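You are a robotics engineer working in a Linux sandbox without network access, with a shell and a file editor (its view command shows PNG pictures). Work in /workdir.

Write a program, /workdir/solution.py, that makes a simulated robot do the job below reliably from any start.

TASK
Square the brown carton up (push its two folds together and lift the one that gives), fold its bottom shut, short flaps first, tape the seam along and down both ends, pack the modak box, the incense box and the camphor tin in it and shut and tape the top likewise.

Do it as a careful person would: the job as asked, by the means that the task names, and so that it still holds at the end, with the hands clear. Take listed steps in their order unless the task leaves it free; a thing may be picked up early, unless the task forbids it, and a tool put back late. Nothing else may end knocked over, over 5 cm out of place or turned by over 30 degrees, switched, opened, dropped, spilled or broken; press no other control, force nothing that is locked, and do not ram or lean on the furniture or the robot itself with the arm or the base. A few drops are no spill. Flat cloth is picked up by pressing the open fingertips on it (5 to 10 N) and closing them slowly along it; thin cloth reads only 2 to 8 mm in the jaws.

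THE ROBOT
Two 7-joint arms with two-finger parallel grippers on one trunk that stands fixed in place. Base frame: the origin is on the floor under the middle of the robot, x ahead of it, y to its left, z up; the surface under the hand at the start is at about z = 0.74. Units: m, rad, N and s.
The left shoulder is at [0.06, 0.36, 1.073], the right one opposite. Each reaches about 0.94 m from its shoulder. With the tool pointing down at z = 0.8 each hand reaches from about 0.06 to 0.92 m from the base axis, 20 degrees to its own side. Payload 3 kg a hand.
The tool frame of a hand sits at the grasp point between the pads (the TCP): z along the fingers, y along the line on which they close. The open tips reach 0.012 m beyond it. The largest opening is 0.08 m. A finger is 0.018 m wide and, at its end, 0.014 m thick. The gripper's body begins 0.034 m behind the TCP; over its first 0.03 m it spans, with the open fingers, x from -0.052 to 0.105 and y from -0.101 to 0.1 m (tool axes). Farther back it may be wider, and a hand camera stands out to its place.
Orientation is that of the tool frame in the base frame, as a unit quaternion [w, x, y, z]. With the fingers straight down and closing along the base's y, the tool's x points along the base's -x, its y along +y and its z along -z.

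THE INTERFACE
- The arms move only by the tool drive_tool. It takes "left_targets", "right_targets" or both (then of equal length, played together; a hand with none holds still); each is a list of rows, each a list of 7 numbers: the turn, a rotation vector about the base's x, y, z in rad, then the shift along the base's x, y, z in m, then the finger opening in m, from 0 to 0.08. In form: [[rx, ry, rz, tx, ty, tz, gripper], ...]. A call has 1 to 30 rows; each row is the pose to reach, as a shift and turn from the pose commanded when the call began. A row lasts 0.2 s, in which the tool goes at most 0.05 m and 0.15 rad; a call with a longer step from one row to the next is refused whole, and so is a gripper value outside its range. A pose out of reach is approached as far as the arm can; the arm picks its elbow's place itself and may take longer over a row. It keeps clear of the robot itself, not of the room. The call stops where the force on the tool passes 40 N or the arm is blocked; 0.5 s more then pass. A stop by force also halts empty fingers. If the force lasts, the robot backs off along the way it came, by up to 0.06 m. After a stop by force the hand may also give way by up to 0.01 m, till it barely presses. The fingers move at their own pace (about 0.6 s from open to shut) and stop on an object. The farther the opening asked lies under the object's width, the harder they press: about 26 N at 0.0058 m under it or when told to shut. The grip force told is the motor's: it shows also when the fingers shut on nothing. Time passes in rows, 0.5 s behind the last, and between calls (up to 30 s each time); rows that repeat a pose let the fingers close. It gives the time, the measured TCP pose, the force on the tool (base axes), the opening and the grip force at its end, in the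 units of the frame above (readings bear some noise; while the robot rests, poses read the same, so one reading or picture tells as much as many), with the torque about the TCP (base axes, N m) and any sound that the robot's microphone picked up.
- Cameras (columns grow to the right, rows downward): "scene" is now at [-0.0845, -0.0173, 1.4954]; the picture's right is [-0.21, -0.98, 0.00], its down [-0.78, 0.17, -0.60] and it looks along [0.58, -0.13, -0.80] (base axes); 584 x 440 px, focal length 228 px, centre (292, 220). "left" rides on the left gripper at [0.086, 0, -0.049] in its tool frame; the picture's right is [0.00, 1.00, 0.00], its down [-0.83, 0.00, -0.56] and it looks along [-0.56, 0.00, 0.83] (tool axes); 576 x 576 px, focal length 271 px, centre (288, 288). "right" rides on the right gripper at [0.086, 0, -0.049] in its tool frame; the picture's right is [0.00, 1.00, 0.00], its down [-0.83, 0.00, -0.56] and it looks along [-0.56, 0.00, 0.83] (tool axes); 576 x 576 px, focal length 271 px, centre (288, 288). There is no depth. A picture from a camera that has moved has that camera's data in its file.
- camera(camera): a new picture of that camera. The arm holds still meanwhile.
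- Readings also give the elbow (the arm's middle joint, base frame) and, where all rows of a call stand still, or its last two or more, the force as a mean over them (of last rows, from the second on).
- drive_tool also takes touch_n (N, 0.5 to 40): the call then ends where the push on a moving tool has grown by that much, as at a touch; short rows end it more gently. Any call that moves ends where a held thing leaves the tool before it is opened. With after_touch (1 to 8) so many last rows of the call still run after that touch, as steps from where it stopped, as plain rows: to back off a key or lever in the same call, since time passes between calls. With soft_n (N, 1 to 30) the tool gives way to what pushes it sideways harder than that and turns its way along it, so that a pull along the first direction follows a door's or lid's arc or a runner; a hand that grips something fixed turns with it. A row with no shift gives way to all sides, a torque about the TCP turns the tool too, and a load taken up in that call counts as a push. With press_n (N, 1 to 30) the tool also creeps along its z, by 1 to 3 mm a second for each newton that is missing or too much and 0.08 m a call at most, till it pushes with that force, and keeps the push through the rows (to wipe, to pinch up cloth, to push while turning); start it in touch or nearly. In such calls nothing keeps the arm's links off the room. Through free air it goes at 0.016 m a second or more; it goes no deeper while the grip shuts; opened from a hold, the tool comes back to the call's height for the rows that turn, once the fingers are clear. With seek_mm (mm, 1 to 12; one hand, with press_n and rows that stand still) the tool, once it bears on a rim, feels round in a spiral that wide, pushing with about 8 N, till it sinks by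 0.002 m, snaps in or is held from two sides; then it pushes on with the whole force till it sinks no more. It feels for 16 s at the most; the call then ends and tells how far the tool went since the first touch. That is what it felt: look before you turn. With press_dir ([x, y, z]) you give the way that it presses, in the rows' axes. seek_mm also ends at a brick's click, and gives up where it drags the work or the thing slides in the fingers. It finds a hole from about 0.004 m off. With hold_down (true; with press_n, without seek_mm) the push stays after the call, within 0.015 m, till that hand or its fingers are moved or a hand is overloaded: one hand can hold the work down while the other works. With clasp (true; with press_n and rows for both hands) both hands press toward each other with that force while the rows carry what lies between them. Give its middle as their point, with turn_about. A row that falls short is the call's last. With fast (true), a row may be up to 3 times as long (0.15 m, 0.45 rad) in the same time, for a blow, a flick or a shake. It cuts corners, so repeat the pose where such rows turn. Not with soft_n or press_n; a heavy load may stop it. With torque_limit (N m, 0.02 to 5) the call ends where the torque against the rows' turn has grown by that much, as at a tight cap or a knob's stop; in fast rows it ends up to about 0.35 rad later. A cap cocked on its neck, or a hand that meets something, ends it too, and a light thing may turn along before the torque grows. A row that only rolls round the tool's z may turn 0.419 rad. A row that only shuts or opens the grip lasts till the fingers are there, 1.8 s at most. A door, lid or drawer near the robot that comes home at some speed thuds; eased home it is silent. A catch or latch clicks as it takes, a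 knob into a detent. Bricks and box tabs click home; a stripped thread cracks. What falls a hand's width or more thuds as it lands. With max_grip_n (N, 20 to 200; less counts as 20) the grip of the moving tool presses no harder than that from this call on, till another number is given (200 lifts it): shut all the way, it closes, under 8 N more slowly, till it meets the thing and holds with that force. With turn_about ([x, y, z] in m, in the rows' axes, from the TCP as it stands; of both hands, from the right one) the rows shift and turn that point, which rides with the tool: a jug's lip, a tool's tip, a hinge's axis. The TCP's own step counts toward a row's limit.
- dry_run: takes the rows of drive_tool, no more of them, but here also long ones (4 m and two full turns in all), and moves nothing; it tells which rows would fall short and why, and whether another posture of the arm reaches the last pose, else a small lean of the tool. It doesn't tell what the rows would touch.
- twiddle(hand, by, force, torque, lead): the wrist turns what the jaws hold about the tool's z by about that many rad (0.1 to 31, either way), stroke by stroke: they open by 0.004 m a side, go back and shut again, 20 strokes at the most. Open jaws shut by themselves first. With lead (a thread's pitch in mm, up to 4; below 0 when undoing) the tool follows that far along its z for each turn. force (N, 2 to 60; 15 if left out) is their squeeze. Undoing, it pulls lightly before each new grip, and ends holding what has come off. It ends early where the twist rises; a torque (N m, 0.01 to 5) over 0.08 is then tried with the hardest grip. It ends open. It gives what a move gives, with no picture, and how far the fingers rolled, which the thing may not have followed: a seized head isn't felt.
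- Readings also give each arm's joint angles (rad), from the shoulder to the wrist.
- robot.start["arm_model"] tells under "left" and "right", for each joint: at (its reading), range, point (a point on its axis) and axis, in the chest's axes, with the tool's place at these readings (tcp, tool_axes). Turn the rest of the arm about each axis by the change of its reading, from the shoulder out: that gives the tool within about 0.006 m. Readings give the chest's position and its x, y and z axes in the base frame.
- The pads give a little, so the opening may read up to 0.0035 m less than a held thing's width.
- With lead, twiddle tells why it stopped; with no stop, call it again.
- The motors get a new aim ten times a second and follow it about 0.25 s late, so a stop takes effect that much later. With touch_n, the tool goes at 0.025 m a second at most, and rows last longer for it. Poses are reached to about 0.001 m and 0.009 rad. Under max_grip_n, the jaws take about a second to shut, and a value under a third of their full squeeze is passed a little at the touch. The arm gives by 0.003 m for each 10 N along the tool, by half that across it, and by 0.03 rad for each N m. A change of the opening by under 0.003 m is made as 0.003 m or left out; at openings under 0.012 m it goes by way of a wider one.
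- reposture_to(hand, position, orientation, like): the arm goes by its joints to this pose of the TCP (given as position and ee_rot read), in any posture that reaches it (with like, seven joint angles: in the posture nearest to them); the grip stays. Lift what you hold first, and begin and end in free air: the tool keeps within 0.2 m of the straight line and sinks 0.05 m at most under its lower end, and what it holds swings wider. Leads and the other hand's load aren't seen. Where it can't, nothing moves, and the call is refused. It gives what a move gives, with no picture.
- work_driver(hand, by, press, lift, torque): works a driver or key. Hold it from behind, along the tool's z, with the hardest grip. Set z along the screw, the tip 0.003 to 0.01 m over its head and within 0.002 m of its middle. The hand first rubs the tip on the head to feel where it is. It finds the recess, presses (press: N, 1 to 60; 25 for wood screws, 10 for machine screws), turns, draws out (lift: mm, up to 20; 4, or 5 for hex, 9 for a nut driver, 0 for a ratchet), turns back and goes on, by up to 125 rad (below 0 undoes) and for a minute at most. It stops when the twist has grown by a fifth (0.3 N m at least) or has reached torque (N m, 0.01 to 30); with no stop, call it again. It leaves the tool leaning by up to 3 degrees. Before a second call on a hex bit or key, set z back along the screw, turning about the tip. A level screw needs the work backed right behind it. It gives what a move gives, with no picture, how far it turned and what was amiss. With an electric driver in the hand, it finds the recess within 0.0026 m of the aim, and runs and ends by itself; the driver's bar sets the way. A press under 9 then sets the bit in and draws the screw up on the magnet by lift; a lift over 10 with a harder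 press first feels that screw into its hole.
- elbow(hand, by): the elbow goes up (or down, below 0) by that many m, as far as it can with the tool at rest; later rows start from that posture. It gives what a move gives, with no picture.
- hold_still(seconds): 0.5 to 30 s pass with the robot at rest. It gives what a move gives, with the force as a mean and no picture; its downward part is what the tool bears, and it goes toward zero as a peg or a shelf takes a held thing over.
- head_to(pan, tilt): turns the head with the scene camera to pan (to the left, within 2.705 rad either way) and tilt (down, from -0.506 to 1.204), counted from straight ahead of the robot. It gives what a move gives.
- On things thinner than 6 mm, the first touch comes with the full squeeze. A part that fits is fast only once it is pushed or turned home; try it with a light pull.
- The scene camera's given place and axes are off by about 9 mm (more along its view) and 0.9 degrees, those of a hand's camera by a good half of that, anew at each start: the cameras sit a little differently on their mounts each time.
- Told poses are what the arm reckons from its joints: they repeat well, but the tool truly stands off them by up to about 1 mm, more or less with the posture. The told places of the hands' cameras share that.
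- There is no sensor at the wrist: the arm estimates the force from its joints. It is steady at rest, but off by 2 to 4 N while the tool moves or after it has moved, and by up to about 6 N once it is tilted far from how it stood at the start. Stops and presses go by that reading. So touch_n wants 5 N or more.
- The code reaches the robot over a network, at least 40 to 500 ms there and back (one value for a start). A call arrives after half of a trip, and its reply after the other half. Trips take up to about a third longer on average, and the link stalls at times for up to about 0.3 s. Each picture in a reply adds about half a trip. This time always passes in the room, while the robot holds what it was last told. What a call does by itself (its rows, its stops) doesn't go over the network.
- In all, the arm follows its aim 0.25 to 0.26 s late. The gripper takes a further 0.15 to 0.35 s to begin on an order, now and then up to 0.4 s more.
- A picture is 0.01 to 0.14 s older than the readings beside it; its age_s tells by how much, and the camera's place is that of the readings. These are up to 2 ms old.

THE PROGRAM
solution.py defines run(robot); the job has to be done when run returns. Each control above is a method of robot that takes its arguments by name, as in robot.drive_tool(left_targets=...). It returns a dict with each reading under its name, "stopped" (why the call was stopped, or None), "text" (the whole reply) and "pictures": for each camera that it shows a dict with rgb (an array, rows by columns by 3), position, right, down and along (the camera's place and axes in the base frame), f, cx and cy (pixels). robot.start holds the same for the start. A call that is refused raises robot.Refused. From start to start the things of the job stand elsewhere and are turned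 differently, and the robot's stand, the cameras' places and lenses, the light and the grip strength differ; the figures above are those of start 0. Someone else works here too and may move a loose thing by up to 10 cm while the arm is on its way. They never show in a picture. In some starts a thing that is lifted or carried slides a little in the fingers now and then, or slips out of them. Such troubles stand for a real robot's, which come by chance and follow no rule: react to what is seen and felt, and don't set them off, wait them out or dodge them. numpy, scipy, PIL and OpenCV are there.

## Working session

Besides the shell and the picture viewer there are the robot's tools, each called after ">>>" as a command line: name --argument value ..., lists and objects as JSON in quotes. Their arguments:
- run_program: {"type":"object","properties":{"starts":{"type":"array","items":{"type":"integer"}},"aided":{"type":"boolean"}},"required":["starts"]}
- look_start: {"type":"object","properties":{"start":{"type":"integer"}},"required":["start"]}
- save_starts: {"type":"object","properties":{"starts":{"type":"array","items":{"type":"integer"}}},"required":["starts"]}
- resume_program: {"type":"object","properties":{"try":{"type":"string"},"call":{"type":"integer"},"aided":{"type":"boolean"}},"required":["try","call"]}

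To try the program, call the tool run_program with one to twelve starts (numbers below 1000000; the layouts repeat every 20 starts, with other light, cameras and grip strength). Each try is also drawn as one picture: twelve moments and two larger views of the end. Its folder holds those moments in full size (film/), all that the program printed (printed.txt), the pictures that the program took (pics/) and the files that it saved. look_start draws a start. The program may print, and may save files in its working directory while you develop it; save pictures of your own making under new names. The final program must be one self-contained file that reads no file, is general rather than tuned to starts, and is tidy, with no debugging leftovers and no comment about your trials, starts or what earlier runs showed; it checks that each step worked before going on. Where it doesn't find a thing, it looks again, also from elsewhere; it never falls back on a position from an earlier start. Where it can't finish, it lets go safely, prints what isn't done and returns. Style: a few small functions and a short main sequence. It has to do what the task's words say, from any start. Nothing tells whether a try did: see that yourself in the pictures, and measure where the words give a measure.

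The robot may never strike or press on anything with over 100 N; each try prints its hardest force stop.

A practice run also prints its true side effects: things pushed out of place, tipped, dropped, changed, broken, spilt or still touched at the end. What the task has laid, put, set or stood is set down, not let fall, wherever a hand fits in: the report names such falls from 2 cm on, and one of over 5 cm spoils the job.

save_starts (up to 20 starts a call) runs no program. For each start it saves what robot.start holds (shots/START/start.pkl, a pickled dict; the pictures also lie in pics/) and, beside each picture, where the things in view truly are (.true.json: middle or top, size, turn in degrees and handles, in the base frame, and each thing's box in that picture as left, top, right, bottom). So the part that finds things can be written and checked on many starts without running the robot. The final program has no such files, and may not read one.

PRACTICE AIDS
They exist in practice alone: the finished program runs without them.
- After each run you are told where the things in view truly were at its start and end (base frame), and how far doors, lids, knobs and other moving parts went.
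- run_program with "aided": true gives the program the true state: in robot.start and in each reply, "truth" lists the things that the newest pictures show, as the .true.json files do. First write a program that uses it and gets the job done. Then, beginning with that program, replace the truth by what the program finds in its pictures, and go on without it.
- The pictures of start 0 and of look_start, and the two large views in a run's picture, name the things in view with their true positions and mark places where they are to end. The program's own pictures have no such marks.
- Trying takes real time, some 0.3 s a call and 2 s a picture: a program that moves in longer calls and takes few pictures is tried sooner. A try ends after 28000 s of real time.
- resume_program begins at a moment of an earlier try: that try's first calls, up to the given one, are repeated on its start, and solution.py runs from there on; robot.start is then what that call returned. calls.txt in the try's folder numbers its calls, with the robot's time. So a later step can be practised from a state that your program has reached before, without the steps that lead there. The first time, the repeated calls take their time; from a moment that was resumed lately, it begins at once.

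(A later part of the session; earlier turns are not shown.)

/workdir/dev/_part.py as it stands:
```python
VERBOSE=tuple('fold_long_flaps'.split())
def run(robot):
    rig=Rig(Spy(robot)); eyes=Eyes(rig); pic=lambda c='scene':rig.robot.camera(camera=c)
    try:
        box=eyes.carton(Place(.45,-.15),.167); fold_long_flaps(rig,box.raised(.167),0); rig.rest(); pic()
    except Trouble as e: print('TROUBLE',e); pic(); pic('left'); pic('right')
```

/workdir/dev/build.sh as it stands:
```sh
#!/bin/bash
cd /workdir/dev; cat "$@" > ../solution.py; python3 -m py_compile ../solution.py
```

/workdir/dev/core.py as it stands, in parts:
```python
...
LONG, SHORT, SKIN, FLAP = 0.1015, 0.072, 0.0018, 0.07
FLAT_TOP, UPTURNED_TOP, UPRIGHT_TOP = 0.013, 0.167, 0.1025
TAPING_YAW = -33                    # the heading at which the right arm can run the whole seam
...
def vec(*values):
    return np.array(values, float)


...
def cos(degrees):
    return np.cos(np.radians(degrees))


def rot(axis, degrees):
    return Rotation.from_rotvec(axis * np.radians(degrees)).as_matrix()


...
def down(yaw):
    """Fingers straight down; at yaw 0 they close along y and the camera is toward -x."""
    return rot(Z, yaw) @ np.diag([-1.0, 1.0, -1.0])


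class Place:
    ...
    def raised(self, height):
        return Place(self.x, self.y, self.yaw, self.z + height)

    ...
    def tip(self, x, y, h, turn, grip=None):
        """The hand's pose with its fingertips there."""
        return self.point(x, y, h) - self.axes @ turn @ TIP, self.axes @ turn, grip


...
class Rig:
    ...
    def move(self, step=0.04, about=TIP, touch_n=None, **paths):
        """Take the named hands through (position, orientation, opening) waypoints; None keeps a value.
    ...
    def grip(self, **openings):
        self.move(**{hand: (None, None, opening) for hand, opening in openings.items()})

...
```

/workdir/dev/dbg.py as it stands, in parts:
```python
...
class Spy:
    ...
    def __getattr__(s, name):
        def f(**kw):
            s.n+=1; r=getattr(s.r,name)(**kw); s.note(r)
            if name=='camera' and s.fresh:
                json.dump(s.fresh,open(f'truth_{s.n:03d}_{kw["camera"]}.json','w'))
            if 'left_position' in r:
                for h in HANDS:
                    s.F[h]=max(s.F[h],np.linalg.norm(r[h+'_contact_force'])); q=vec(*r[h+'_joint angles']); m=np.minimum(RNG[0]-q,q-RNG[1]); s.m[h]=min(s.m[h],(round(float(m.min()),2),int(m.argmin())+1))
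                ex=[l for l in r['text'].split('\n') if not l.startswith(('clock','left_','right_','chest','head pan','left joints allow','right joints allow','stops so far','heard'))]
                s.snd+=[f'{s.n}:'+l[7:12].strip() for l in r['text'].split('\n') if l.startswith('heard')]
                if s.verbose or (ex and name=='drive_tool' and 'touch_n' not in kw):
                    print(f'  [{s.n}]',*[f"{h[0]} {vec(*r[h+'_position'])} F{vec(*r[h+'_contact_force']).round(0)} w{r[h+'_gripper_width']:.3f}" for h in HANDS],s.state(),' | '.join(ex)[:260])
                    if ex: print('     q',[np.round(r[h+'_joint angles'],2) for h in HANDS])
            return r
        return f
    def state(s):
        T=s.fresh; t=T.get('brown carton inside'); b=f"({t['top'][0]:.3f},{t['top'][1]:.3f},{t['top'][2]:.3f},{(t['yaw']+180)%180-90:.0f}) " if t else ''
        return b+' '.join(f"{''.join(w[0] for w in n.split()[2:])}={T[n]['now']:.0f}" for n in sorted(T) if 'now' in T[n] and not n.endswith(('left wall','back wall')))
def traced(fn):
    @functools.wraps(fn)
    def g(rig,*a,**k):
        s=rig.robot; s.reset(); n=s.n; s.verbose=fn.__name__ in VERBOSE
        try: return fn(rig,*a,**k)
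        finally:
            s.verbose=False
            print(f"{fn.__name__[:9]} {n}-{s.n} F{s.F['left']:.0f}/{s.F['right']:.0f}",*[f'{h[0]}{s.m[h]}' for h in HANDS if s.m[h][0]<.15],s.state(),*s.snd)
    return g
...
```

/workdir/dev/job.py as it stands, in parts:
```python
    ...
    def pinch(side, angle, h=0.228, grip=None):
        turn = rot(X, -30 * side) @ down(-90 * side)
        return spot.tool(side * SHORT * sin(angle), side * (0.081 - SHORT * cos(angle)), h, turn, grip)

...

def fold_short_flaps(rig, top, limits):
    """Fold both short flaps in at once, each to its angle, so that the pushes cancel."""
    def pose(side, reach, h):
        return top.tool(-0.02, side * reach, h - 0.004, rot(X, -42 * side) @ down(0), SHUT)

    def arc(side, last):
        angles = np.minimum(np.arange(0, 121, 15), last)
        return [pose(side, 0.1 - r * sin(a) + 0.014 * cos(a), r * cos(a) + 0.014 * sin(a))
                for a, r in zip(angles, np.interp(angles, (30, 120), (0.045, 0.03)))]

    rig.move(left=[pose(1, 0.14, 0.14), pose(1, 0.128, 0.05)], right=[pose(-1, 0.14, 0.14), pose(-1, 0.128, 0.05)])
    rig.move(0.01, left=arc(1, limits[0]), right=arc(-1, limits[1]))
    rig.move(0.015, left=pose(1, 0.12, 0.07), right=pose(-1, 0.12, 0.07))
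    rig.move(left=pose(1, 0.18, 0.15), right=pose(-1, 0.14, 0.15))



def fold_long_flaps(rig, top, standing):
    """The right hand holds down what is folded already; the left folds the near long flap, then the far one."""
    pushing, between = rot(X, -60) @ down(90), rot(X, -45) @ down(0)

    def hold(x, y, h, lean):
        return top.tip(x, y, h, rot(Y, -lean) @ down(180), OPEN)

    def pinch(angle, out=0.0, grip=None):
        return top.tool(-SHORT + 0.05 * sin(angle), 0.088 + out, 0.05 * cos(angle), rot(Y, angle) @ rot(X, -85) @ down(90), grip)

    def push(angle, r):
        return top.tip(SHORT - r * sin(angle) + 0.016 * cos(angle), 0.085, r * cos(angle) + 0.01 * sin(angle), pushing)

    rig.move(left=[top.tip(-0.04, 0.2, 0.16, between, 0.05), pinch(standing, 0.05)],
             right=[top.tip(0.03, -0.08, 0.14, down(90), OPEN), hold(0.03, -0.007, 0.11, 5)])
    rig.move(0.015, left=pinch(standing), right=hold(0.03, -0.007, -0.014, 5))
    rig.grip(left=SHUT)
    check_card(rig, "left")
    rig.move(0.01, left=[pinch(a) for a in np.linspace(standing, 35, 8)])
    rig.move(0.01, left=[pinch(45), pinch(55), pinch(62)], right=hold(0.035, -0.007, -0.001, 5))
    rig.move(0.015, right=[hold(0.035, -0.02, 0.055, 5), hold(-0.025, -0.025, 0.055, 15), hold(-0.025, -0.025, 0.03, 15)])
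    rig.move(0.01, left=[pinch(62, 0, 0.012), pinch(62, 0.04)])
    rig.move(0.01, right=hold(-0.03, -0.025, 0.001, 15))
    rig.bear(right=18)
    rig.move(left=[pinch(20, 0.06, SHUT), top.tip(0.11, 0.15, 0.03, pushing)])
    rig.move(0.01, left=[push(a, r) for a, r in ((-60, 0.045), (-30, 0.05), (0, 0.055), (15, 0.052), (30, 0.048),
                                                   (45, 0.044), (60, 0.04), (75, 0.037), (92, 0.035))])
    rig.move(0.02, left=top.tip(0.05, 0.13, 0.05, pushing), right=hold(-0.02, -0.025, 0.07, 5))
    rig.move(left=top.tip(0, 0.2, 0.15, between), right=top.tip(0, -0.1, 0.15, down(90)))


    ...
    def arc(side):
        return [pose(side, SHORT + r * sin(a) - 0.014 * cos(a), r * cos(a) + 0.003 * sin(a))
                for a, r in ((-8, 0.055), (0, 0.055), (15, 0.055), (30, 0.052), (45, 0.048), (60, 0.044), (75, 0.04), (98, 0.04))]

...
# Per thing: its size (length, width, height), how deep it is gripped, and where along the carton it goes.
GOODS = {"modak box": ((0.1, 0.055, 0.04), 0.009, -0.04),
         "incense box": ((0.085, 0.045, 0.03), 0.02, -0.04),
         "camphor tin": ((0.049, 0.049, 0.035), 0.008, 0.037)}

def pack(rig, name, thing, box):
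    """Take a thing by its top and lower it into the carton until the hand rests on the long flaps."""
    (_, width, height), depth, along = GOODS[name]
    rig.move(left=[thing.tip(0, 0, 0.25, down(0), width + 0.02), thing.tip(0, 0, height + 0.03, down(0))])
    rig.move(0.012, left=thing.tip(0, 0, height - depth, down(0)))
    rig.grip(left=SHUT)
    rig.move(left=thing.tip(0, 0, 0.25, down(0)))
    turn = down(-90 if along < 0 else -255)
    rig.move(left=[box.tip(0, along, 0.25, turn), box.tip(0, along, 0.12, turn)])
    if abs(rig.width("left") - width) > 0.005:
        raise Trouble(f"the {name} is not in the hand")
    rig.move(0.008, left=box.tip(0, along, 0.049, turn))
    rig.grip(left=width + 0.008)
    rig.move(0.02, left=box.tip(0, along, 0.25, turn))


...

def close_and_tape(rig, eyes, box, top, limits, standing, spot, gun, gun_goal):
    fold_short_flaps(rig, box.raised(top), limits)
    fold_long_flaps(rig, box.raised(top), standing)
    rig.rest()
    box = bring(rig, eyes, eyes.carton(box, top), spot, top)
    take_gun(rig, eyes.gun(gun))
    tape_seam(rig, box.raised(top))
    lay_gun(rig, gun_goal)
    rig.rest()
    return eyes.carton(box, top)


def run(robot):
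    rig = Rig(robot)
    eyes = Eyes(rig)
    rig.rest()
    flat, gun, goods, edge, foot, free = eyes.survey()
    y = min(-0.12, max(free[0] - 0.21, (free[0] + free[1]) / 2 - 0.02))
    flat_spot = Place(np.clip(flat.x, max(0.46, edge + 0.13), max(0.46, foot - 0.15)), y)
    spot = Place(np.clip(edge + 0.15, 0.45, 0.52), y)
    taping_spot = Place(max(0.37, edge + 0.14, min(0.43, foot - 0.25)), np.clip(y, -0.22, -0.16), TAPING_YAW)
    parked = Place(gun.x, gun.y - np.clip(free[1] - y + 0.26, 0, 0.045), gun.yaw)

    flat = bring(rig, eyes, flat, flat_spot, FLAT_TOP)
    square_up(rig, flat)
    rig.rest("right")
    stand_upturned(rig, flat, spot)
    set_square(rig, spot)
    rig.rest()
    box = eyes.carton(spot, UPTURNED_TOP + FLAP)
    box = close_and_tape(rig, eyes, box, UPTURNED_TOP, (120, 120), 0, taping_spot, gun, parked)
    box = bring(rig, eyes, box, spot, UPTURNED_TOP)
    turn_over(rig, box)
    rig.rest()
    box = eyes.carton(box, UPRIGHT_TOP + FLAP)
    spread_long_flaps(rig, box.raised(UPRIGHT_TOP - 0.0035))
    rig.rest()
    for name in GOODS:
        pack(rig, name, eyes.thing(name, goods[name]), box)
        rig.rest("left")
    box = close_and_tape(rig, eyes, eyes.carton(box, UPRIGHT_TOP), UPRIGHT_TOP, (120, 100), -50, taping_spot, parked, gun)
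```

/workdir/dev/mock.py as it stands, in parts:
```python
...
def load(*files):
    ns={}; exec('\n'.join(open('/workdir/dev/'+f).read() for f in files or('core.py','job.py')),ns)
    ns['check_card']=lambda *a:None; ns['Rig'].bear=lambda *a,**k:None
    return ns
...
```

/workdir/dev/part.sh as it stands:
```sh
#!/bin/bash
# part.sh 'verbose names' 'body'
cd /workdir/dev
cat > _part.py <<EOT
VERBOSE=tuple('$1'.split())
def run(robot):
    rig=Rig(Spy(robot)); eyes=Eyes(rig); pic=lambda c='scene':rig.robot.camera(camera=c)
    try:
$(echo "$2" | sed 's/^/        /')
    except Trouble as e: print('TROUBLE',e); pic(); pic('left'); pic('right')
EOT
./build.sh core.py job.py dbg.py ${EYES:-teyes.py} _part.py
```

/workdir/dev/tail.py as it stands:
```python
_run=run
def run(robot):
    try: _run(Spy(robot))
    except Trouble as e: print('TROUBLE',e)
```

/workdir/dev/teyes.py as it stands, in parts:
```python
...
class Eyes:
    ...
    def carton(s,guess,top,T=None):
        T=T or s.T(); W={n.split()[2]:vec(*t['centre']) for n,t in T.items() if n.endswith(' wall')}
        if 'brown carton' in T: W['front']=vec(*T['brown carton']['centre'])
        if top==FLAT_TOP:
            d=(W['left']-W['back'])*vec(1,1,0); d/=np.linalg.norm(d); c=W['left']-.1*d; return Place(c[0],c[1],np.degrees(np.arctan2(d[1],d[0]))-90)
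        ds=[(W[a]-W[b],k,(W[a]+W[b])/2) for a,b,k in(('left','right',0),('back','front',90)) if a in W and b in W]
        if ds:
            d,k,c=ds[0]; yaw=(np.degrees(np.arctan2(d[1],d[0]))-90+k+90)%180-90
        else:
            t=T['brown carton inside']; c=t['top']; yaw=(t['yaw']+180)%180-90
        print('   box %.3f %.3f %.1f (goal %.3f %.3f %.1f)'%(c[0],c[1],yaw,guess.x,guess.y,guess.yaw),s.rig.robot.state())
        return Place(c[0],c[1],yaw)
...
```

>>> resume_program --try "043_start15" --call 49 --aided true

```text
start 15: the program ran to its end; ended at 160 s after 19 calls; force stops 0; side effects: none; picture: runs/045_start15/film.png
truly, at the start (base frame, m): modak box middle [0.37, 0.11, 0.76], turned -90.0 degrees; brown carton inside top [0.417, -0.13, 0.813], turned -90.0 degrees; incense box middle [0.47, 0.11, 0.755], turned -90.0 degrees; camphor tin middle [0.57, 0.11, 0.757], turned -90.0 degrees; carton leaflet middle [0.76, -0.18, 0.873], turned -90.0 degrees; brown carton back top flap middle [0.543, -0.27, 0.751], turned to 0.0 degrees (shut 90.0, open 0.0); brown carton back wall middle [0.46, -0.27, 0.751], turned to 178.0 degrees (shut 90.0, open 0.0); brown carton front top flap middle [0.543, -0.13, 0.742], turned to 0.0 degrees (shut 90.0, open 0.0); red tape gun middle [0.47, -0.5, 0.769], turned 10.0 degrees; brown carton left top flap middle [0.539, -0.1, 0.748], turned to 0.0 degrees (shut 90.0, open 0.0); brown carton back bottom flap middle [0.376, -0.27, 0.751], turned to 0.0 degrees (shut 90.0, open 0.0); brown carton left wall middle [0.46, -0.1, 0.748], turned to 2.0 degrees (shut 90.0, open 0.0); brown carton front bottom flap middle [0.376, -0.13, 0.742], turned to 0.0 degrees (shut 90.0, open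 0.0); brown carton left bottom flap middle [0.38, -0.1, 0.748], turned to 0.0 degrees (shut 90.0, open 0.0)
truly, at the end (base frame, m): brown carton middle [0.386, -0.142, 0.859], turned -78.0 degrees; modak box middle [0.37, 0.11, 0.76], turned -90.0 degrees; incense box middle [0.47, 0.11, 0.755], turned -90.0 degrees; camphor tin middle [0.57, 0.11, 0.757], turned -90.0 degrees; brown carton left bottom flap middle [0.443, -0.062, 0.905], turned to 86.8 degrees (shut 90.0, open 0.0); brown carton left wall middle [0.435, -0.027, 0.859], turned to 90.0 degrees (shut 90.0, open 0.0); red tape gun middle [0.47, -0.5, 0.769], turned 10.0 degrees; brown carton back bottom flap middle [0.503, -0.117, 0.933], turned to 42.5 degrees (shut 90.0, open 0.0); brown carton front bottom flap middle [0.413, -0.136, 0.93], turned to 51.1 degrees (shut 90.0, open 0.0); brown carton right wall middle [0.477, -0.227, 0.859], turned to 90.0 degrees (shut 90.0, open 0.0); brown carton right bottom flap middle [0.469, -0.192, 0.905], turned to 86.9 degrees (shut 90.0, open 0.0); brown carton left top flap middle [0.435, -0.027, 0.779], turned to -1.3 degrees (shut 90.0, open 0.0); brown carton back wall middle [0.526, -0.113, 0.859], turned to 90.0 degrees (shut 90.0, open 0.0); brown carton right top flap middle [0.476, -0.226, 0.779], turned to 0.9 degrees (shut 90.0, open 0.0)
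truly, parts that move: brown carton back top flap turns from 90 (shut) to 0 (open) degrees: 0 at the start, 0 to 0 on the way, 0 at the end; brown carton back wall turns from 90 (shut) to 0 (open) degrees: 178 at the start, 90 to 178 on the way, 90 at the end; brown carton front top flap turns from 90 (shut) to 0 (open) degrees: 0 at the start, -0.4 to 8.2 on the way, 1.6 at the end; brown carton left top flap turns from 90 (shut) to 0 (open) degrees: 0 at the start, -1.3 to 0 on the way, -1.3 at the end; brown carton back bottom flap turns from 90 (shut) to 0 (open) degrees: 0 at the start, -1.3 to 85.2 on the way, 42.5 at the end; brown carton left wall turns from 90 (shut) to 0 (open) degrees: 2 at the start, 2 to 90 on the way, 90 at the end; brown carton front bottom flap turns from 90 (shut) to 0 (open) degrees: 0 at the start, 0 to 90.3 on the way, 51.1 at the end; brown carton left bottom flap turns from 90 (shut) to 0 (open) degrees: 0 at the start, 0 to 102.1 on the way, 86.8 at the end
   box 0.452 -0.150 1.1 (goal 0.450 -0.150 0.0) bbf=-1 fbf=1 ftf=1 lbf=63 ltf=-1 rbf=62 rtf=1 rw=88
  [2] l [ 0.377 -0.014  0.957] F[-1. -2.  1.] w0.050 r [ 0.481 -0.156  1.027] F[-0. -1. -0.] w0.080 bbf=-1 fbf=1 ftf=1 lbf=63 ltf=-1 rbf=62 rtf=1 rw=88 
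  [3] l [ 0.379 -0.063  0.958] F[-2.  0.  0.] w0.050 r [ 0.482 -0.156  0.906] F[0. 2. 6.] w0.080 bbf=-1 fbf=1 ftf=1 lbf=102 ltf=-1 rbf=107 rtf=1 rw=87 
  [4] l [ 0.378 -0.063  0.957] F[-3.  0.  0.] w0.003 r [ 0.482 -0.156  0.906] F[-1.  2.  6.] w0.080 bbf=-1 fbf=0 ftf=1 lbf=102 ltf=-1 rbf=107 rtf=1 rw=87 
  [5] l [ 0.407 -0.063  0.949] F[-4. -2.  2.] w0.003 r [ 0.482 -0.156  0.905] F[1. 1. 6.] w0.080 bbf=-1 fbf=34 ftf=1 lbf=102 ltf=-1 rbf=108 rtf=1 rw=88 
  [6] l [ 0.423 -0.062  0.932] F[-2. -2.  5.] w0.003 r [ 0.486 -0.156  0.917] F[-1.  2.  2.] w0.080 bbf=-1 fbf=61 ftf=1 lbf=91 ltf=-1 rbf=90 rtf=1 rw=88 
  [7] l [ 0.423 -0.062  0.931] F[-1. -2.  4.] w0.003 r [ 0.424 -0.175  0.948] F[-4.  0.  3.] w0.080 bbf=-1 fbf=62 ftf=1 lbf=89 ltf=-1 rbf=87 rtf=1 rw=88 
  [8] l [ 0.421 -0.022  0.931] F[-1. -3.  1.] w0.012 r [ 0.424 -0.175  0.949] F[-3.  0.  3.] w0.080 (0.453,-0.142,0.901,1) bbf=-1 fbf=61 ftf=-0 lbf=89 ltf=-1 rbf=87 rtf=1 rw=88 
  [9] l [ 0.421 -0.023  0.931] F[-1. -3.  1.] w0.012 r [ 0.42  -0.174  0.922] F[-2.  1.  9.] w0.080 bbf=-1 fbf=90 ftf=8 lbf=90 ltf=-1 rbf=90 rtf=1 rw=88 
  [10] l [ 0.421 -0.022  0.931] F[-2. -4.  1.] w0.012 r [ 0.42  -0.174  0.922] F[-2.  1. 14.] w0.080 bbf=-1 fbf=90 ftf=8 lbf=90 ltf=-1 rbf=90 rtf=1 rw=88 
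  [11] l [ 0.421 -0.022  0.931] F[-1. -4.  1.] w0.012 r [ 0.421 -0.174  0.922] F[-3. -0. 19.] w0.080 bbf=-1 fbf=90 ftf=8 lbf=90 ltf=-1 rbf=90 rtf=1 rw=88 
  [12] l [0.559 0.013 0.943] F[-3. -0.  1.] w0.000 r [ 0.421 -0.174  0.922] F[-3. -0. 18.] w0.080 bbf=-1 fbf=90 ftf=7 lbf=90 ltf=-1 rbf=90 rtf=1 rw=88 
  [13] l [ 0.487 -0.055  0.925] F[ 1. -2.  8.] w0.000 r [ 0.421 -0.174  0.922] F[-3.  1. 18.] w0.080 bbf=85 fbf=90 ftf=8 lbf=90 ltf=-1 rbf=90 rtf=1 rw=88 
  [14] l [ 0.499 -0.009  0.963] F[-2. -1.  0.] w0.000 r [ 0.431 -0.175  0.987] F[-0. -1. -2.] w0.080 (0.456,-0.127,0.901,12) bbf=42 fbf=51 ftf=2 lbf=87 ltf=-1 rbf=87 rtf=1 rw=90 
  [15] l [0.448 0.058 1.065] F[-2. -1. -0.] w0.000 r [ 0.454 -0.25   1.067] F[-1. -0. -2.] w0.080 (0.456,-0.127,0.901,12) bbf=42 fbf=51 ftf=2 lbf=87 ltf=-1 rbf=87 rtf=1 rw=90 
fold_long 1-15 F9/19 (0.456,-0.127,0.901,12) bbf=42 fbf=51 ftf=2 lbf=87 ltf=-1 rbf=87 rtf=1 rw=90
```

```bash
cd /workdir/dev; python3 - <<'EOF'
s=open('job.py').read()
s=s.replace('''    rig.move(0.01, left=[pinch(62, 0, 0.012), pinch(62, 0.04)])
''','''    rig.grip(left=0.014)
    rig.move(0.01, left=pinch(62, 0.04))
''')
s=s.replace('''    rig.move(0.02, left=top.tip(0.05, 0.13, 0.05, pushing), right=hold(-0.02, -0.025, 0.07, 5))
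''','''    rig.move(0.015, left=[push(60, 0.04), push(30, 0.055), top.tip(0.07, 0.14, 0.07, pushing)])
    rig.move(0.015, right=[hold(-0.04, -0.025, 0.03, 15), hold(-0.055, -0.025, 0.08, 5)])
''')
open('job.py','w').write(s)
s=open('dbg.py').read()
a=s.index('    def state(s):'); b=s.index('def traced')
s=s[:a]+'''    def box(s):
        T=s.fresh; W={n.split()[2]:vec(*t['centre']) for n,t in T.items() if n.endswith(' wall')}
        if 'brown carton' in T:
            t=T['brown carton']; yaw=(t['yaw']+180)%180-90; c=vec(*t['centre']); o=[w for w in W.values()]
            sg=1 if not o else np.sign((o[0]-c)@rot(Z,yaw)@X); c=c+sg*.072*rot(Z,yaw)@X
            return c[0],c[1],c[2],yaw
        for a,b,k in(('left','right',0),):
            if a in W and b in W:
                d=W[a]-W[b]; c=(W[a]+W[b])/2; return c[0],c[1],c[2],(np.degrees(np.arctan2(d[1],d[0]))+k)%180-90
        if 'brown carton inside' in T: t=T['brown carton inside']; return *t['top'],(t['yaw']+180)%180-90
    def state(s):
        T=s.fresh; b=s.box()
        return ('(%.3f,%.3f,%.3f,%.0f) '%b if b else '')+' '.join(f"{''.join(w[0] for w in n.split()[2:])}={T[n]['now']:.0f}" for n in sorted(T) if 'now' in T[n] and abs(T[n]['now'])>4 and not n.endswith(('left wall','back wall')))
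'''+s[b:]
open('dbg.py','w').write(s)
EOF
./build.sh core.py job.py dbg.py teyes.py tail.py
```

```text
(no output)
```

>>> run_program --starts '[15]' --aided true

```text
start 15: the program crashed; ended at 502 s after 203 calls; force stops 0; side effects: none; picture: runs/046_start15/film.png
truly, at the start (base frame, m): modak box middle [0.37, 0.11, 0.76], turned -90.0 degrees; brown carton inside top [0.417, -0.13, 0.813], turned -90.0 degrees; incense box middle [0.47, 0.11, 0.755], turned -90.0 degrees; camphor tin middle [0.57, 0.11, 0.757], turned -90.0 degrees; carton leaflet middle [0.76, -0.18, 0.873], turned -90.0 degrees; brown carton back top flap middle [0.543, -0.27, 0.751], turned to 0.0 degrees (shut 90.0, open 0.0); brown carton back wall middle [0.46, -0.27, 0.751], turned to 178.0 degrees (shut 90.0, open 0.0); brown carton front top flap middle [0.543, -0.13, 0.742], turned to 0.0 degrees (shut 90.0, open 0.0); red tape gun middle [0.47, -0.5, 0.769], turned 10.0 degrees; brown carton left top flap middle [0.539, -0.1, 0.748], turned to 0.0 degrees (shut 90.0, open 0.0); brown carton back bottom flap middle [0.376, -0.27, 0.751], turned to 0.0 degrees (shut 90.0, open 0.0); brown carton left wall middle [0.46, -0.1, 0.748], turned to 2.0 degrees (shut 90.0, open 0.0); brown carton front bottom flap middle [0.376, -0.13, 0.742], turned to 0.0 degrees (shut 90.0, open 0.0); brown carton left bottom flap middle [0.38, -0.1, 0.748], turned to 0.0 degrees (shut 90.0, open 0.0)
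truly, at the end (base frame, m): brown carton middle [0.517, -0.158, 0.79], turned -95.0 degrees; incense box middle [0.446, -0.198, 0.802], turned -98.0 degrees; camphor tin middle [0.454, -0.118, 0.764], turned -176.0 degrees; red tape gun middle [0.471, -0.501, 0.769], turned 10.0 degrees; brown carton left top flap middle [0.451, -0.086, 0.837], turned to 86.2 degrees (shut 90.0, open 0.0); brown carton left wall middle [0.454, -0.051, 0.79], turned to 89.4 degrees (shut 90.0, open 0.0); brown carton right top flap middle [0.439, -0.218, 0.836], turned to 87.0 degrees (shut 90.0, open 0.0); brown carton right wall middle [0.436, -0.254, 0.79], turned to 89.4 degrees (shut 90.0, open 0.0); brown carton back top flap middle [0.4, -0.149, 0.862], turned to 48.8 degrees (shut 90.0, open 0.0); brown carton front top flap middle [0.514, -0.158, 0.874], turned to 4.8 degrees (shut 90.0, open 0.0)
truly, parts that move: brown carton back top flap turns from 90 (shut) to 0 (open) degrees: 0 at the start, -94.7 to 90.3 on the way, 48.8 at the end; brown carton back wall turns from 90 (shut) to 0 (open) degrees: 178 at the start, 45 to 178 on the way, 90.6 at the end; brown carton front top flap turns from 90 (shut) to 0 (open) degrees: 0 at the start, -98.3 to 7.5 on the way, 4.8 at the end; brown carton left top flap turns from 90 (shut) to 0 (open) degrees: 0 at the start, -1.6 to 116.1 on the way, 86.2 at the end; brown carton back bottom flap turns from 90 (shut) to 0 (open) degrees: 0 at the start, -9.2 to 90.3 on the way, 90 at the end; brown carton left wall turns from 90 (shut) to 0 (open) degrees: 2 at the start, 2 to 135 on the way, 89.4 at the end; brown carton front bottom flap turns from 90 (shut) to 0 (open) degrees: 0 at the start, -0.1 to 90.3 on the way, 90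 at the end; brown carton left bottom flap turns from 90 (shut) to 0 (open) degrees: 0 at the start, -12.4 to 121.7 on the way, 89.7 at the end
bf=52 lbf=88 rbf=87 rw=89
   box 0.442 -0.144 -2.0 (goal 0.453 -0.148 0.3) (0.442,-0.143,0.859,-1) bbf=42 fbf=52 lbf=88 rbf=87
slide 69-74 F12/13 (0.414,-0.158,0.859,-35) bbf=50 fbf=52 lbf=88 rbf=87
   box 0.414 -0.159 -34.8 (goal 0.415 -0.160 -33.0) (0.414,-0.158,0.859,-35) bbf=50 fbf=52 lbf=88 rbf=87 rw=89
take_gun 79-83 F1/4 (0.414,-0.158,0.859,-35) bbf=50 fbf=52 lbf=88 rbf=87 rw=89
tape_seam 83-106 F20/14 l(0.11, 1) (0.414,-0.157,0.859,-35) bbf=90 fbf=90 lbf=90 rbf=90 rw=89 90:rip 91:snap, 92:rip 97:rip, 100:rip, 101:snap
lay_gun 106-110 F2/6 (0.414,-0.157,0.859,-35) bbf=90 fbf=90 lbf=90 rbf=90 rw=89
   box 0.414 -0.158 -34.6 (goal 0.414 -0.159 -34.8) (0.414,-0.157,0.859,-35) bbf=90 fbf=90 rbf=90 rw=89
slide 114-119 F11/12 (0.450,-0.149,0.859,-1) bbf=90 fbf=90 rbf=90 rw=89
   box 0.450 -0.150 -1.6 (goal 0.450 -0.150 0.0) (0.450,-0.149,0.859,-1) bbf=90 fbf=90 lbf=90
turn_over 123-134 F11/12 (0.451,-0.149,0.790,-2) bbf=90 fbf=90 lbf=90
   box 0.451 -0.150 -2.0 (goal 0.450 -0.150 -1.6) (0.451,-0.149,0.790,-2) lbf=90 rw=89
spread_lo 138-142 F11/12 (0.449,-0.149,0.790,0) btf=-47 ftf=-49 lbf=90 rw=89
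pack 146-154 F19/2 (0.448,-0.147,0.790,0) btf=-47 fbf=90 ftf=-49 lbf=90 rbf=90 rw=89
pack 157-165 F20/2 (0.448,-0.147,0.790,0) btf=-47 fbf=90 ftf=-49 lbf=90 rw=89
pack 168-176 F18/2 l(0.07, 7) (0.448,-0.147,0.790,0) btf=-47 fbf=90 ftf=-49 lbf=90 rw=89
   box 0.448 -0.148 0.3 (goal 0.451 -0.150 -2.0) (0.448,-0.147,0.790,0) btf=-47 ftf=-49 lbf=90 rw=89
fold_shor 179-183 F7/6 (0.447,-0.147,0.790,0) btf=-47 fbf=90 ftf=-49 lbf=90 ltf=60 rtf=51 rw=89
fold_long 183-199 F3/22 (0.445,-0.152,0.790,-5) btf=49 fbf=90 ftf=5 lbf=90 ltf=86 rtf=87 rw=89
Traceback (most recent call last):
  File "solution.py", line 567, in run
    try: _run(Spy(robot))
         ~~~~^^^^^^^^^^^^
  File "solution.py", line 488, in run
    box = close_and_tape(rig, eyes, eyes.carton(box, UPRIGHT_TOP), UPRIGHT_TOP, (120, 100), -50, taping_spot, parked, gun)
  File "solution.py", line 452, in close_and_tape
    box = bring(rig, eyes, eyes.carton(box, top), spot, top)
                           ~~~~~~~~~~~^^^^^^^^^^
  File "solution.py", line 558, in carton
    t=T['brown carton inside']; c=t['top']; yaw=(t['yaw']+180)%180-90
      ~^^^^^^^^^^^^^^^^^^^^^^^
KeyError: 'brown carton inside'
```

```bash
cd /workdir/dev; python3 - <<'EOF'
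s=open('teyes.py').read()
a=s.index("        ds=[(W[a]"); b=s.index("        print('   box")
s=s[:a]+'''        b=s.rig.robot.box()
        if b is None: s.rig.robot.camera(camera='left'); b=s.rig.robot.box()
        if b is None: print('no truth'); return guess
        c,yaw=b[:2],b[3]
'''+s[b:]
s=s.replace(",s.rig.robot.state())",")")
open('teyes.py','w').write(s)
EOF
./part.sh fold_long_flaps 'box=eyes.carton(Place(.45,-.15),.167); fold_long_flaps(rig,box.raised(UPRIGHT_TOP),-50); rig.rest(); pic()'; python3 -c "
import json,glob
T=json.load(open(sorted(glob.glob('../runs/046_start15/truth_*'))[-1]))
for n,t in T.items():
    if 'carton' in n: print(n,{k:v for k,v in t.items() if k not in('name','box')})"
```

```text
brown carton {'centre': [0.517, -0.158, 0.79], 'size': [0.2, 0.096, 0.004], 'yaw': -95.0, 'tilt': 90, 'foot_top_z': [0.742, 0.838]}
brown carton left top flap {'centre': [0.451, -0.086, 0.837], 'handles': [[0.449, -0.114, 0.838]], 'moves': 'turns', 'axis': [1.0, -0.08, 0.0], 'pivot': [0.454, -0.051, 0.834], 'now': 86.2, 'shut_open': [90.0, 0.0]}
brown carton left wall {'centre': [0.454, -0.051, 0.79], 'moves': 'turns', 'axis': [0.0, 0.0, -1.0], 'pivot': [0.384, -0.047, 0.79], 'now': 89.4, 'shut_open': [90.0, 0.0]}
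brown carton right top flap {'centre': [0.439, -0.218, 0.836], 'handles': [[0.441, -0.191, 0.837]], 'moves': 'turns', 'axis': [-1.0, 0.08, 0.0], 'pivot': [0.437, -0.254, 0.834], 'now': 87.0, 'shut_open': [90.0, 0.0]}
brown carton back top flap {'centre': [0.4, -0.149, 0.862], 'handles': [[0.421, -0.151, 0.879]], 'moves': 'turns', 'axis': [0.09, 1.0, 0.0], 'pivot': [0.374, -0.147, 0.838], 'now': 48.8, 'shut_open': [90.0, 0.0]}
brown carton front top flap {'centre': [0.514, -0.158, 0.874], 'handles': [[0.512, -0.158, 0.901]], 'moves': 'turns', 'axis': [-0.09, -1.0, 0.0], 'pivot': [0.517, -0.158, 0.838], 'now': 4.8, 'shut_open': [90.0, 0.0]}
```

>>> resume_program --try "046_start15" --call 183 --aided true

```text
start 15: the program ran to its end; ended at 501 s after 21 calls; force stops 0; side effects: none; picture: runs/047_start15/film.png
truly, at the start (base frame, m): modak box middle [0.37, 0.11, 0.76], turned -90.0 degrees; brown carton inside top [0.417, -0.13, 0.813], turned -90.0 degrees; incense box middle [0.47, 0.11, 0.755], turned -90.0 degrees; camphor tin middle [0.57, 0.11, 0.757], turned -90.0 degrees; carton leaflet middle [0.76, -0.18, 0.873], turned -90.0 degrees; brown carton back top flap middle [0.543, -0.27, 0.751], turned to 0.0 degrees (shut 90.0, open 0.0); brown carton back wall middle [0.46, -0.27, 0.751], turned to 178.0 degrees (shut 90.0, open 0.0); brown carton front top flap middle [0.543, -0.13, 0.742], turned to 0.0 degrees (shut 90.0, open 0.0); red tape gun middle [0.47, -0.5, 0.769], turned 10.0 degrees; brown carton left top flap middle [0.539, -0.1, 0.748], turned to 0.0 degrees (shut 90.0, open 0.0); brown carton back bottom flap middle [0.376, -0.27, 0.751], turned to 0.0 degrees (shut 90.0, open 0.0); brown carton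 left wall middle [0.46, -0.1, 0.748], turned to 2.0 degrees (shut 90.0, open 0.0); brown carton front bottom flap middle [0.376, -0.13, 0.742], turned to 0.0 degrees (shut 90.0, open 0.0); brown carton left bottom flap middle [0.38, -0.1, 0.748], turned to 0.0 degrees (shut 90.0, open 0.0)
truly, at the end (base frame, m): brown carton middle [0.512, -0.15, 0.79], turned -90.0 degrees; incense box middle [0.443, -0.194, 0.802], turned -91.0 degrees; camphor tin middle [0.447, -0.117, 0.764], turned -167.0 degrees; red tape gun middle [0.471, -0.5, 0.769], turned 10.0 degrees; brown carton left top flap middle [0.44, -0.085, 0.837], turned to 86.2 degrees (shut 90.0, open 0.0); brown carton left wall middle [0.439, -0.049, 0.79], turned to 89.4 degrees (shut 90.0, open 0.0); brown carton right top flap middle [0.44, -0.217, 0.836], turned to 87.0 degrees (shut 90.0, open 0.0); brown carton right wall middle [0.44, -0.253, 0.79], turned to 89.4 degrees (shut 90.0, open 0.0); brown carton back top flap middle [0.395, -0.152, 0.862], turned to 48.7 degrees (shut 90.0, open 0.0); brown carton front top flap middle [0.493, -0.15, 0.868], turned to 32.5 degrees (shut 90.0, open 0.0)
truly, parts that move: brown carton back top flap turns from 90 (shut) to 0 (open) degrees: 0 at the start, -94.6 to 90.3 on the way, 48.7 at the end; brown carton back wall turns from 90 (shut) to 0 (open) degrees: 178 at the start, 45 to 178 on the way, 90.6 at the end; brown carton front top flap turns from 90 (shut) to 0 (open) degrees: 0 at the start, -97.3 to 80.8 on the way, 32.5 at the end; brown carton left top flap turns from 90 (shut) to 0 (open) degrees: 0 at the start, -1.6 to 116.4 on the way, 86.2 at the end; brown carton back bottom flap turns from 90 (shut) to 0 (open) degrees: 0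 at the start, -9.2 to 90.3 on the way, 90 at the end; brown carton left wall turns from 90 (shut) to 0 (open) degrees: 2 at the start, 2 to 135 on the way, 89.4 at the end; brown carton front bottom flap turns from 90 (shut) to 0 (open) degrees: 0 at the start, -0.1 to 90.3 on the way, 90 at the end; brown carton left bottom flap turns from 90 (shut) to 0 (open) degrees: 0 at the start, -12.4 to 121.7 on the way, 89.7 at the end
.01   0.875] F[-2. -1.  0.] w0.050 r [ 0.477 -0.154  0.964] F[-1.  0. -1.] w0.079 (0.448,-0.148,0.790,0) btf=-48 ftf=-49 ltf=60 rtf=50 
  [3] l [ 0.337 -0.061  0.875] F[-2. -0.  0.] w0.050 r [ 0.477 -0.155  0.841] F[-3.  3.  5.] w0.080 (0.448,-0.151,0.790,-1) btf=-48 ftf=-49 ltf=98 rtf=99 
  [4] l [ 0.337 -0.06   0.874] F[-2. -1.  1.] w0.003 r [ 0.477 -0.155  0.841] F[-1.  3.  4.] w0.079 (0.449,-0.152,0.790,-1) btf=-50 ftf=-49 ltf=99 rtf=99 
  [5] l [ 0.405 -0.061  0.884] F[ 2. -4.  1.] w0.003 r [ 0.476 -0.154  0.84 ] F[-3.  4.  3.] w0.079 (0.447,-0.151,0.790,0) btf=34 ftf=-49 ltf=99 rtf=100 
  [6] l [ 0.42  -0.061  0.867] F[-1. -2.  2.] w0.003 r [ 0.481 -0.155  0.852] F[-3.  1.  1.] w0.079 (0.445,-0.151,0.790,1) btf=60 ftf=-49 ltf=87 rtf=88 
  [7] l [ 0.42  -0.06   0.866] F[-2. -1.  0.] w0.003 r [ 0.42  -0.173  0.883] F[-1. -0.  1.] w0.079 (0.444,-0.150,0.790,1) btf=61 ftf=-49 ltf=87 rtf=88 
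  [8] l [ 0.42  -0.06   0.866] F[-2. -2.  1.] w0.014 r [ 0.419 -0.173  0.884] F[-2. -0.  2.] w0.079 (0.446,-0.150,0.790,0) btf=59 ftf=-49 ltf=87 rtf=88 
  [9] l [ 0.42  -0.021  0.867] F[-2. -2.  0.] w0.014 r [ 0.419 -0.173  0.884] F[-2. -1.  3.] w0.079 (0.446,-0.150,0.790,0) btf=59 ftf=-49 ltf=87 rtf=88 
  [10] l [ 0.42  -0.021  0.867] F[-2. -2.  0.] w0.014 r [ 0.416 -0.173  0.856] F[ 2. -1.  6.] w0.079 (0.443,-0.150,0.790,0) btf=88 ftf=-49 ltf=90 rtf=90 
  [11] l [ 0.42  -0.021  0.867] F[-2. -1.  0.] w0.014 r [ 0.416 -0.173  0.854] F[ 1. -2. 10.] w0.079 (0.443,-0.150,0.790,0) btf=90 ftf=-49 ltf=90 rtf=90 
  [12] l [ 0.42  -0.021  0.867] F[-2. -1.  0.] w0.014 r [ 0.416 -0.173  0.853] F[-0. -4. 20.] w0.079 (0.443,-0.150,0.790,0) btf=90 ftf=-49 ltf=90 rtf=90 
  [13] l [0.558 0.011 0.878] F[-3.  0.  1.] w0.000 r [ 0.416 -0.173  0.853] F[ 0. -3. 19.] w0.079 (0.443,-0.150,0.790,0) btf=90 ftf=-49 ltf=90 rtf=90 
  [14] l [ 0.484 -0.055  0.86 ] F[-1. -1.  6.] w0.000 r [ 0.416 -0.173  0.853] F[-0. -3. 20.] w0.079 (0.443,-0.150,0.790,0) btf=90 ftf=81 ltf=90 rtf=90 
  [15] l [0.518 0.001 0.919] F[-1.  0. -0.] w0.000 r [ 0.416 -0.173  0.853] F[-0. -5. 20.] w0.079 (0.443,-0.150,0.790,0) btf=90 ftf=32 ltf=90 rtf=90 
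  [16] l [0.518 0.    0.919] F[-2. -1.  1.] w0.000 r [ 0.391 -0.173  0.934] F[-2.  1. -0.] w0.079 (0.440,-0.150,0.790,0) btf=49 ftf=32 ltf=86 rtf=87 
  [17] l [0.448 0.059 1.   ] F[-1. -1. -2.] w0.000 r [ 0.448 -0.248  1.003] F[-0.  1. -1.] w0.079 (0.440,-0.150,0.790,0) btf=49 ftf=32 ltf=86 rtf=87 
fold_long 1-17 F7/20 (0.440,-0.150,0.790,0) btf=49 ftf=32 ltf=86 rtf=87
```

View /workdir/runs/046_start15/film.png

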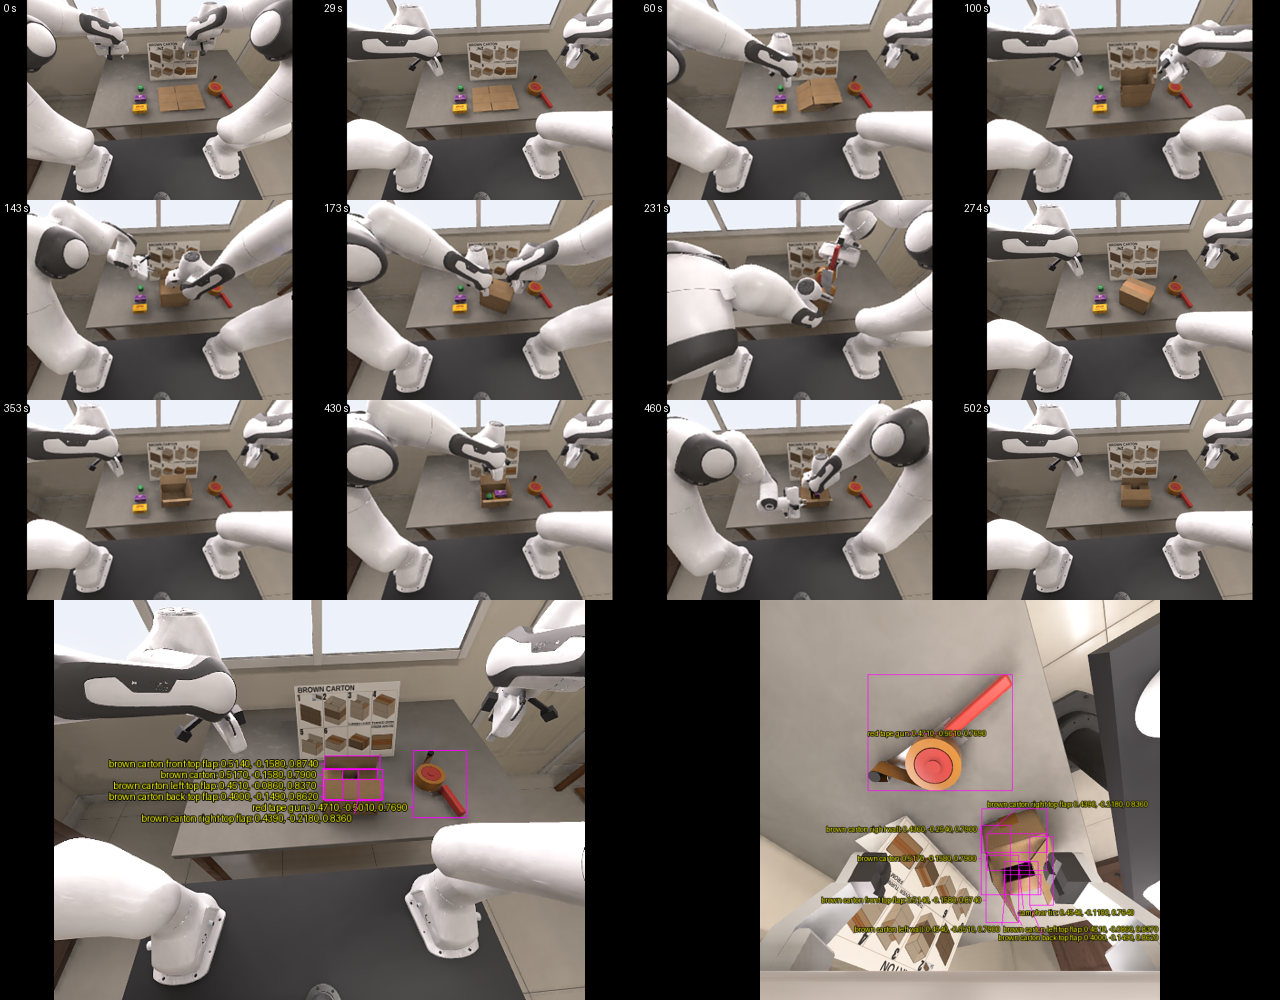

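```bash
cd /workdir/dev; python3 - <<'EOF'
s=open('job.py').read()
s=s.replace("0.016 * cos(angle), 0.085, r * cos(angle)","0.016 * cos(angle), 0.072, r * cos(angle)")
s=s.replace("(75, 0.037), (92, 0.035))])","(75, 0.037), (96, 0.035))])")
s=s.replace("hold(0.03, -0.007, -0.014, 5)","hold(0.03, -0.007, -0.009, 5)")
s=s.replace("UPRIGHT_TOP - 0.0035","UPRIGHT_TOP")
s=s.replace("def fold_short_flaps(rig, top, limits):","def fold_short_flaps(rig, top):").replace("arc(1, limits[0]), right=arc(-1, limits[1])","arc(1, 120), right=arc(-1, 95)")
s=s.replace("box.raised(top), limits)","box.raised(top))").replace("top, limits, standing","top, standing").replace("(120, 120), 0,","0,").replace("(120, 100), -50,","-49,")
s=s.replace("down(-90 if along < 0 else -255)","down(-90 if along < 0 else -250)")
open('job.py','w').write(s)
s=open('dbg.py').read()
s=s.replace("l[7:12].strip()","l[7:60].strip()")
open('dbg.py','w').write(s)
EOF
sed -i 's/0.167, 0.1025/0.167, 0.098/' core.py; ./build.sh core.py job.py dbg.py teyes.py tail.py; ls ../runs/046_start15/film ../runs/046_start15/pics; python3 -c "
from PIL import Image
import glob
f=sorted(glob.glob('/workdir/runs/046_start15/film/*'))
print(f)
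im=Image.open(sorted(glob.glob('/workdir/runs/046_start15/pics/11*scene.png'))[0]); im.crop((220,130,380,260)).resize((960,780),Image.LANCZOS).save('/workdir/pics/a.png')"
```

```text
../runs/046_start15/film:
00_0s.png
01_29s.png
02_60s.png
03_100s.png
04_143s.png
05_173s.png
06_231s.png
07_274s.png
08_353s.png
09_430s.png
10_460s.png
11_502s.png

../runs/046_start15/pics:
000_left.json
000_left.png
000_right.json
000_right.png
000_scene.json
000_scene.png
005_scene.json
005_scene.png
020_scene.json
020_scene.png
059_scene.json
059_scene.png
090_scene.json
090_scene.png
100_scene.json
100_scene.png
101_scene.json
101_scene.png
143_scene.json
143_scene.png
153_scene.json
153_scene.png
170_scene.json
170_scene.png
179_scene.json
179_scene.png
191_scene.json
191_scene.png
203_scene.json
203_scene.png
215_scene.json
215_scene.png
241_scene.json
241_scene.png
['/workdir/runs/046_start15/film/00_0s.png', '/workdir/runs/046_start15/film/01_29s.png', '/workdir/runs/046_start15/film/02_60s.png', '/workdir/runs/046_start15/film/03_100s.png', '/workdir/runs/046_start15/film/04_143s.png', '/workdir/runs/046_start15/film/05_173s.png', '/workdir/runs/046_start15/film/06_231s.png', '/workdir/runs/046_start15/film/07_274s.png', '/workdir/runs/046_start15/film/08_353s.png', '/workdir/runs/046_start15/film/09_430s.png', '/workdir/runs/046_start15/film/10_460s.png', '/workdir/runs/046_start15/film/11_502s.png']Traceback (most recent call last):
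  File "<string>", line 6, in <module>
    im=Image.open(sorted(glob.glob('/workdir/runs/046_start15/pics/11*scene.png'))[0]); im.crop((220,130,380,260)).resize((960,780),Image.LANCZOS).save('/workdir/pics/a.png')
                  ~~~~~~~~~~~~~~~~~~~~~~~~~~~~~~~~~~~~~~~~~~~~~~~~~~~~~~~~~~~~~~~~^^^
IndexError: list index out of range
```

View /workdir/pics/a.png

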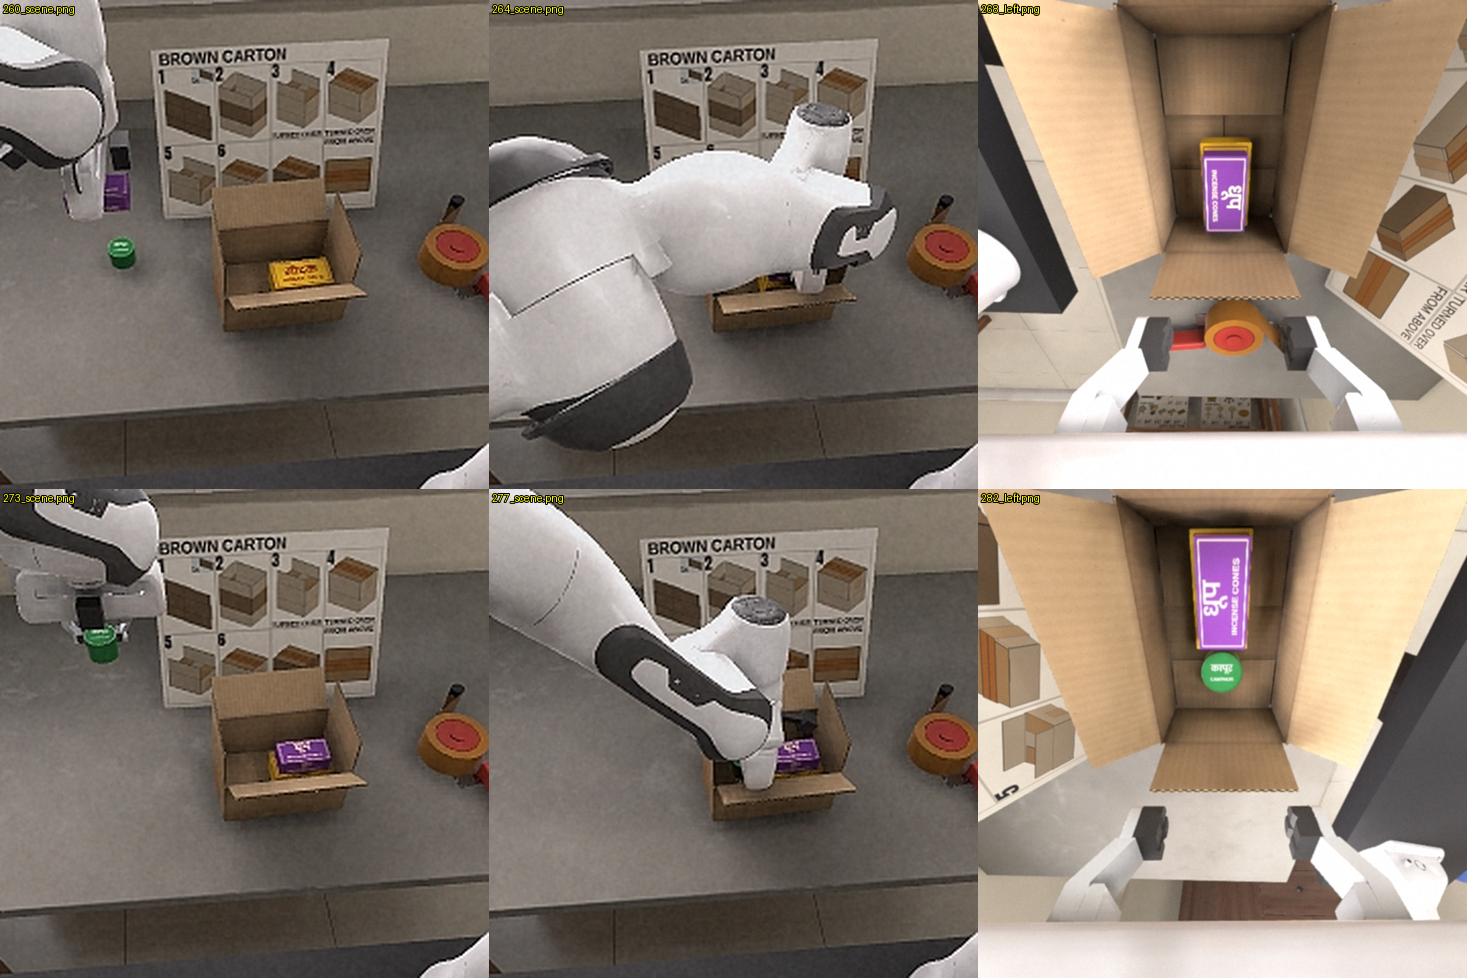

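```bash
cd /workdir/dev; sed -i 's/0.009, -0.04)/0.009, -0.043)/; s/0.02, -0.04)/0.02, -0.043)/; s/0.008, 0.037)/0.008, 0.043)/' job.py; ./build.sh core.py job.py dbg.py teyes.py tail.py; python3 -c "
from PIL import Image
im=Image.open('/workdir/runs/046_start15/pics/143_scene.png'); im.crop((220,130,380,260)).resize((800,650),Image.LANCZOS).save('/workdir/pics/a.png')"
```

```text
(no output)
```

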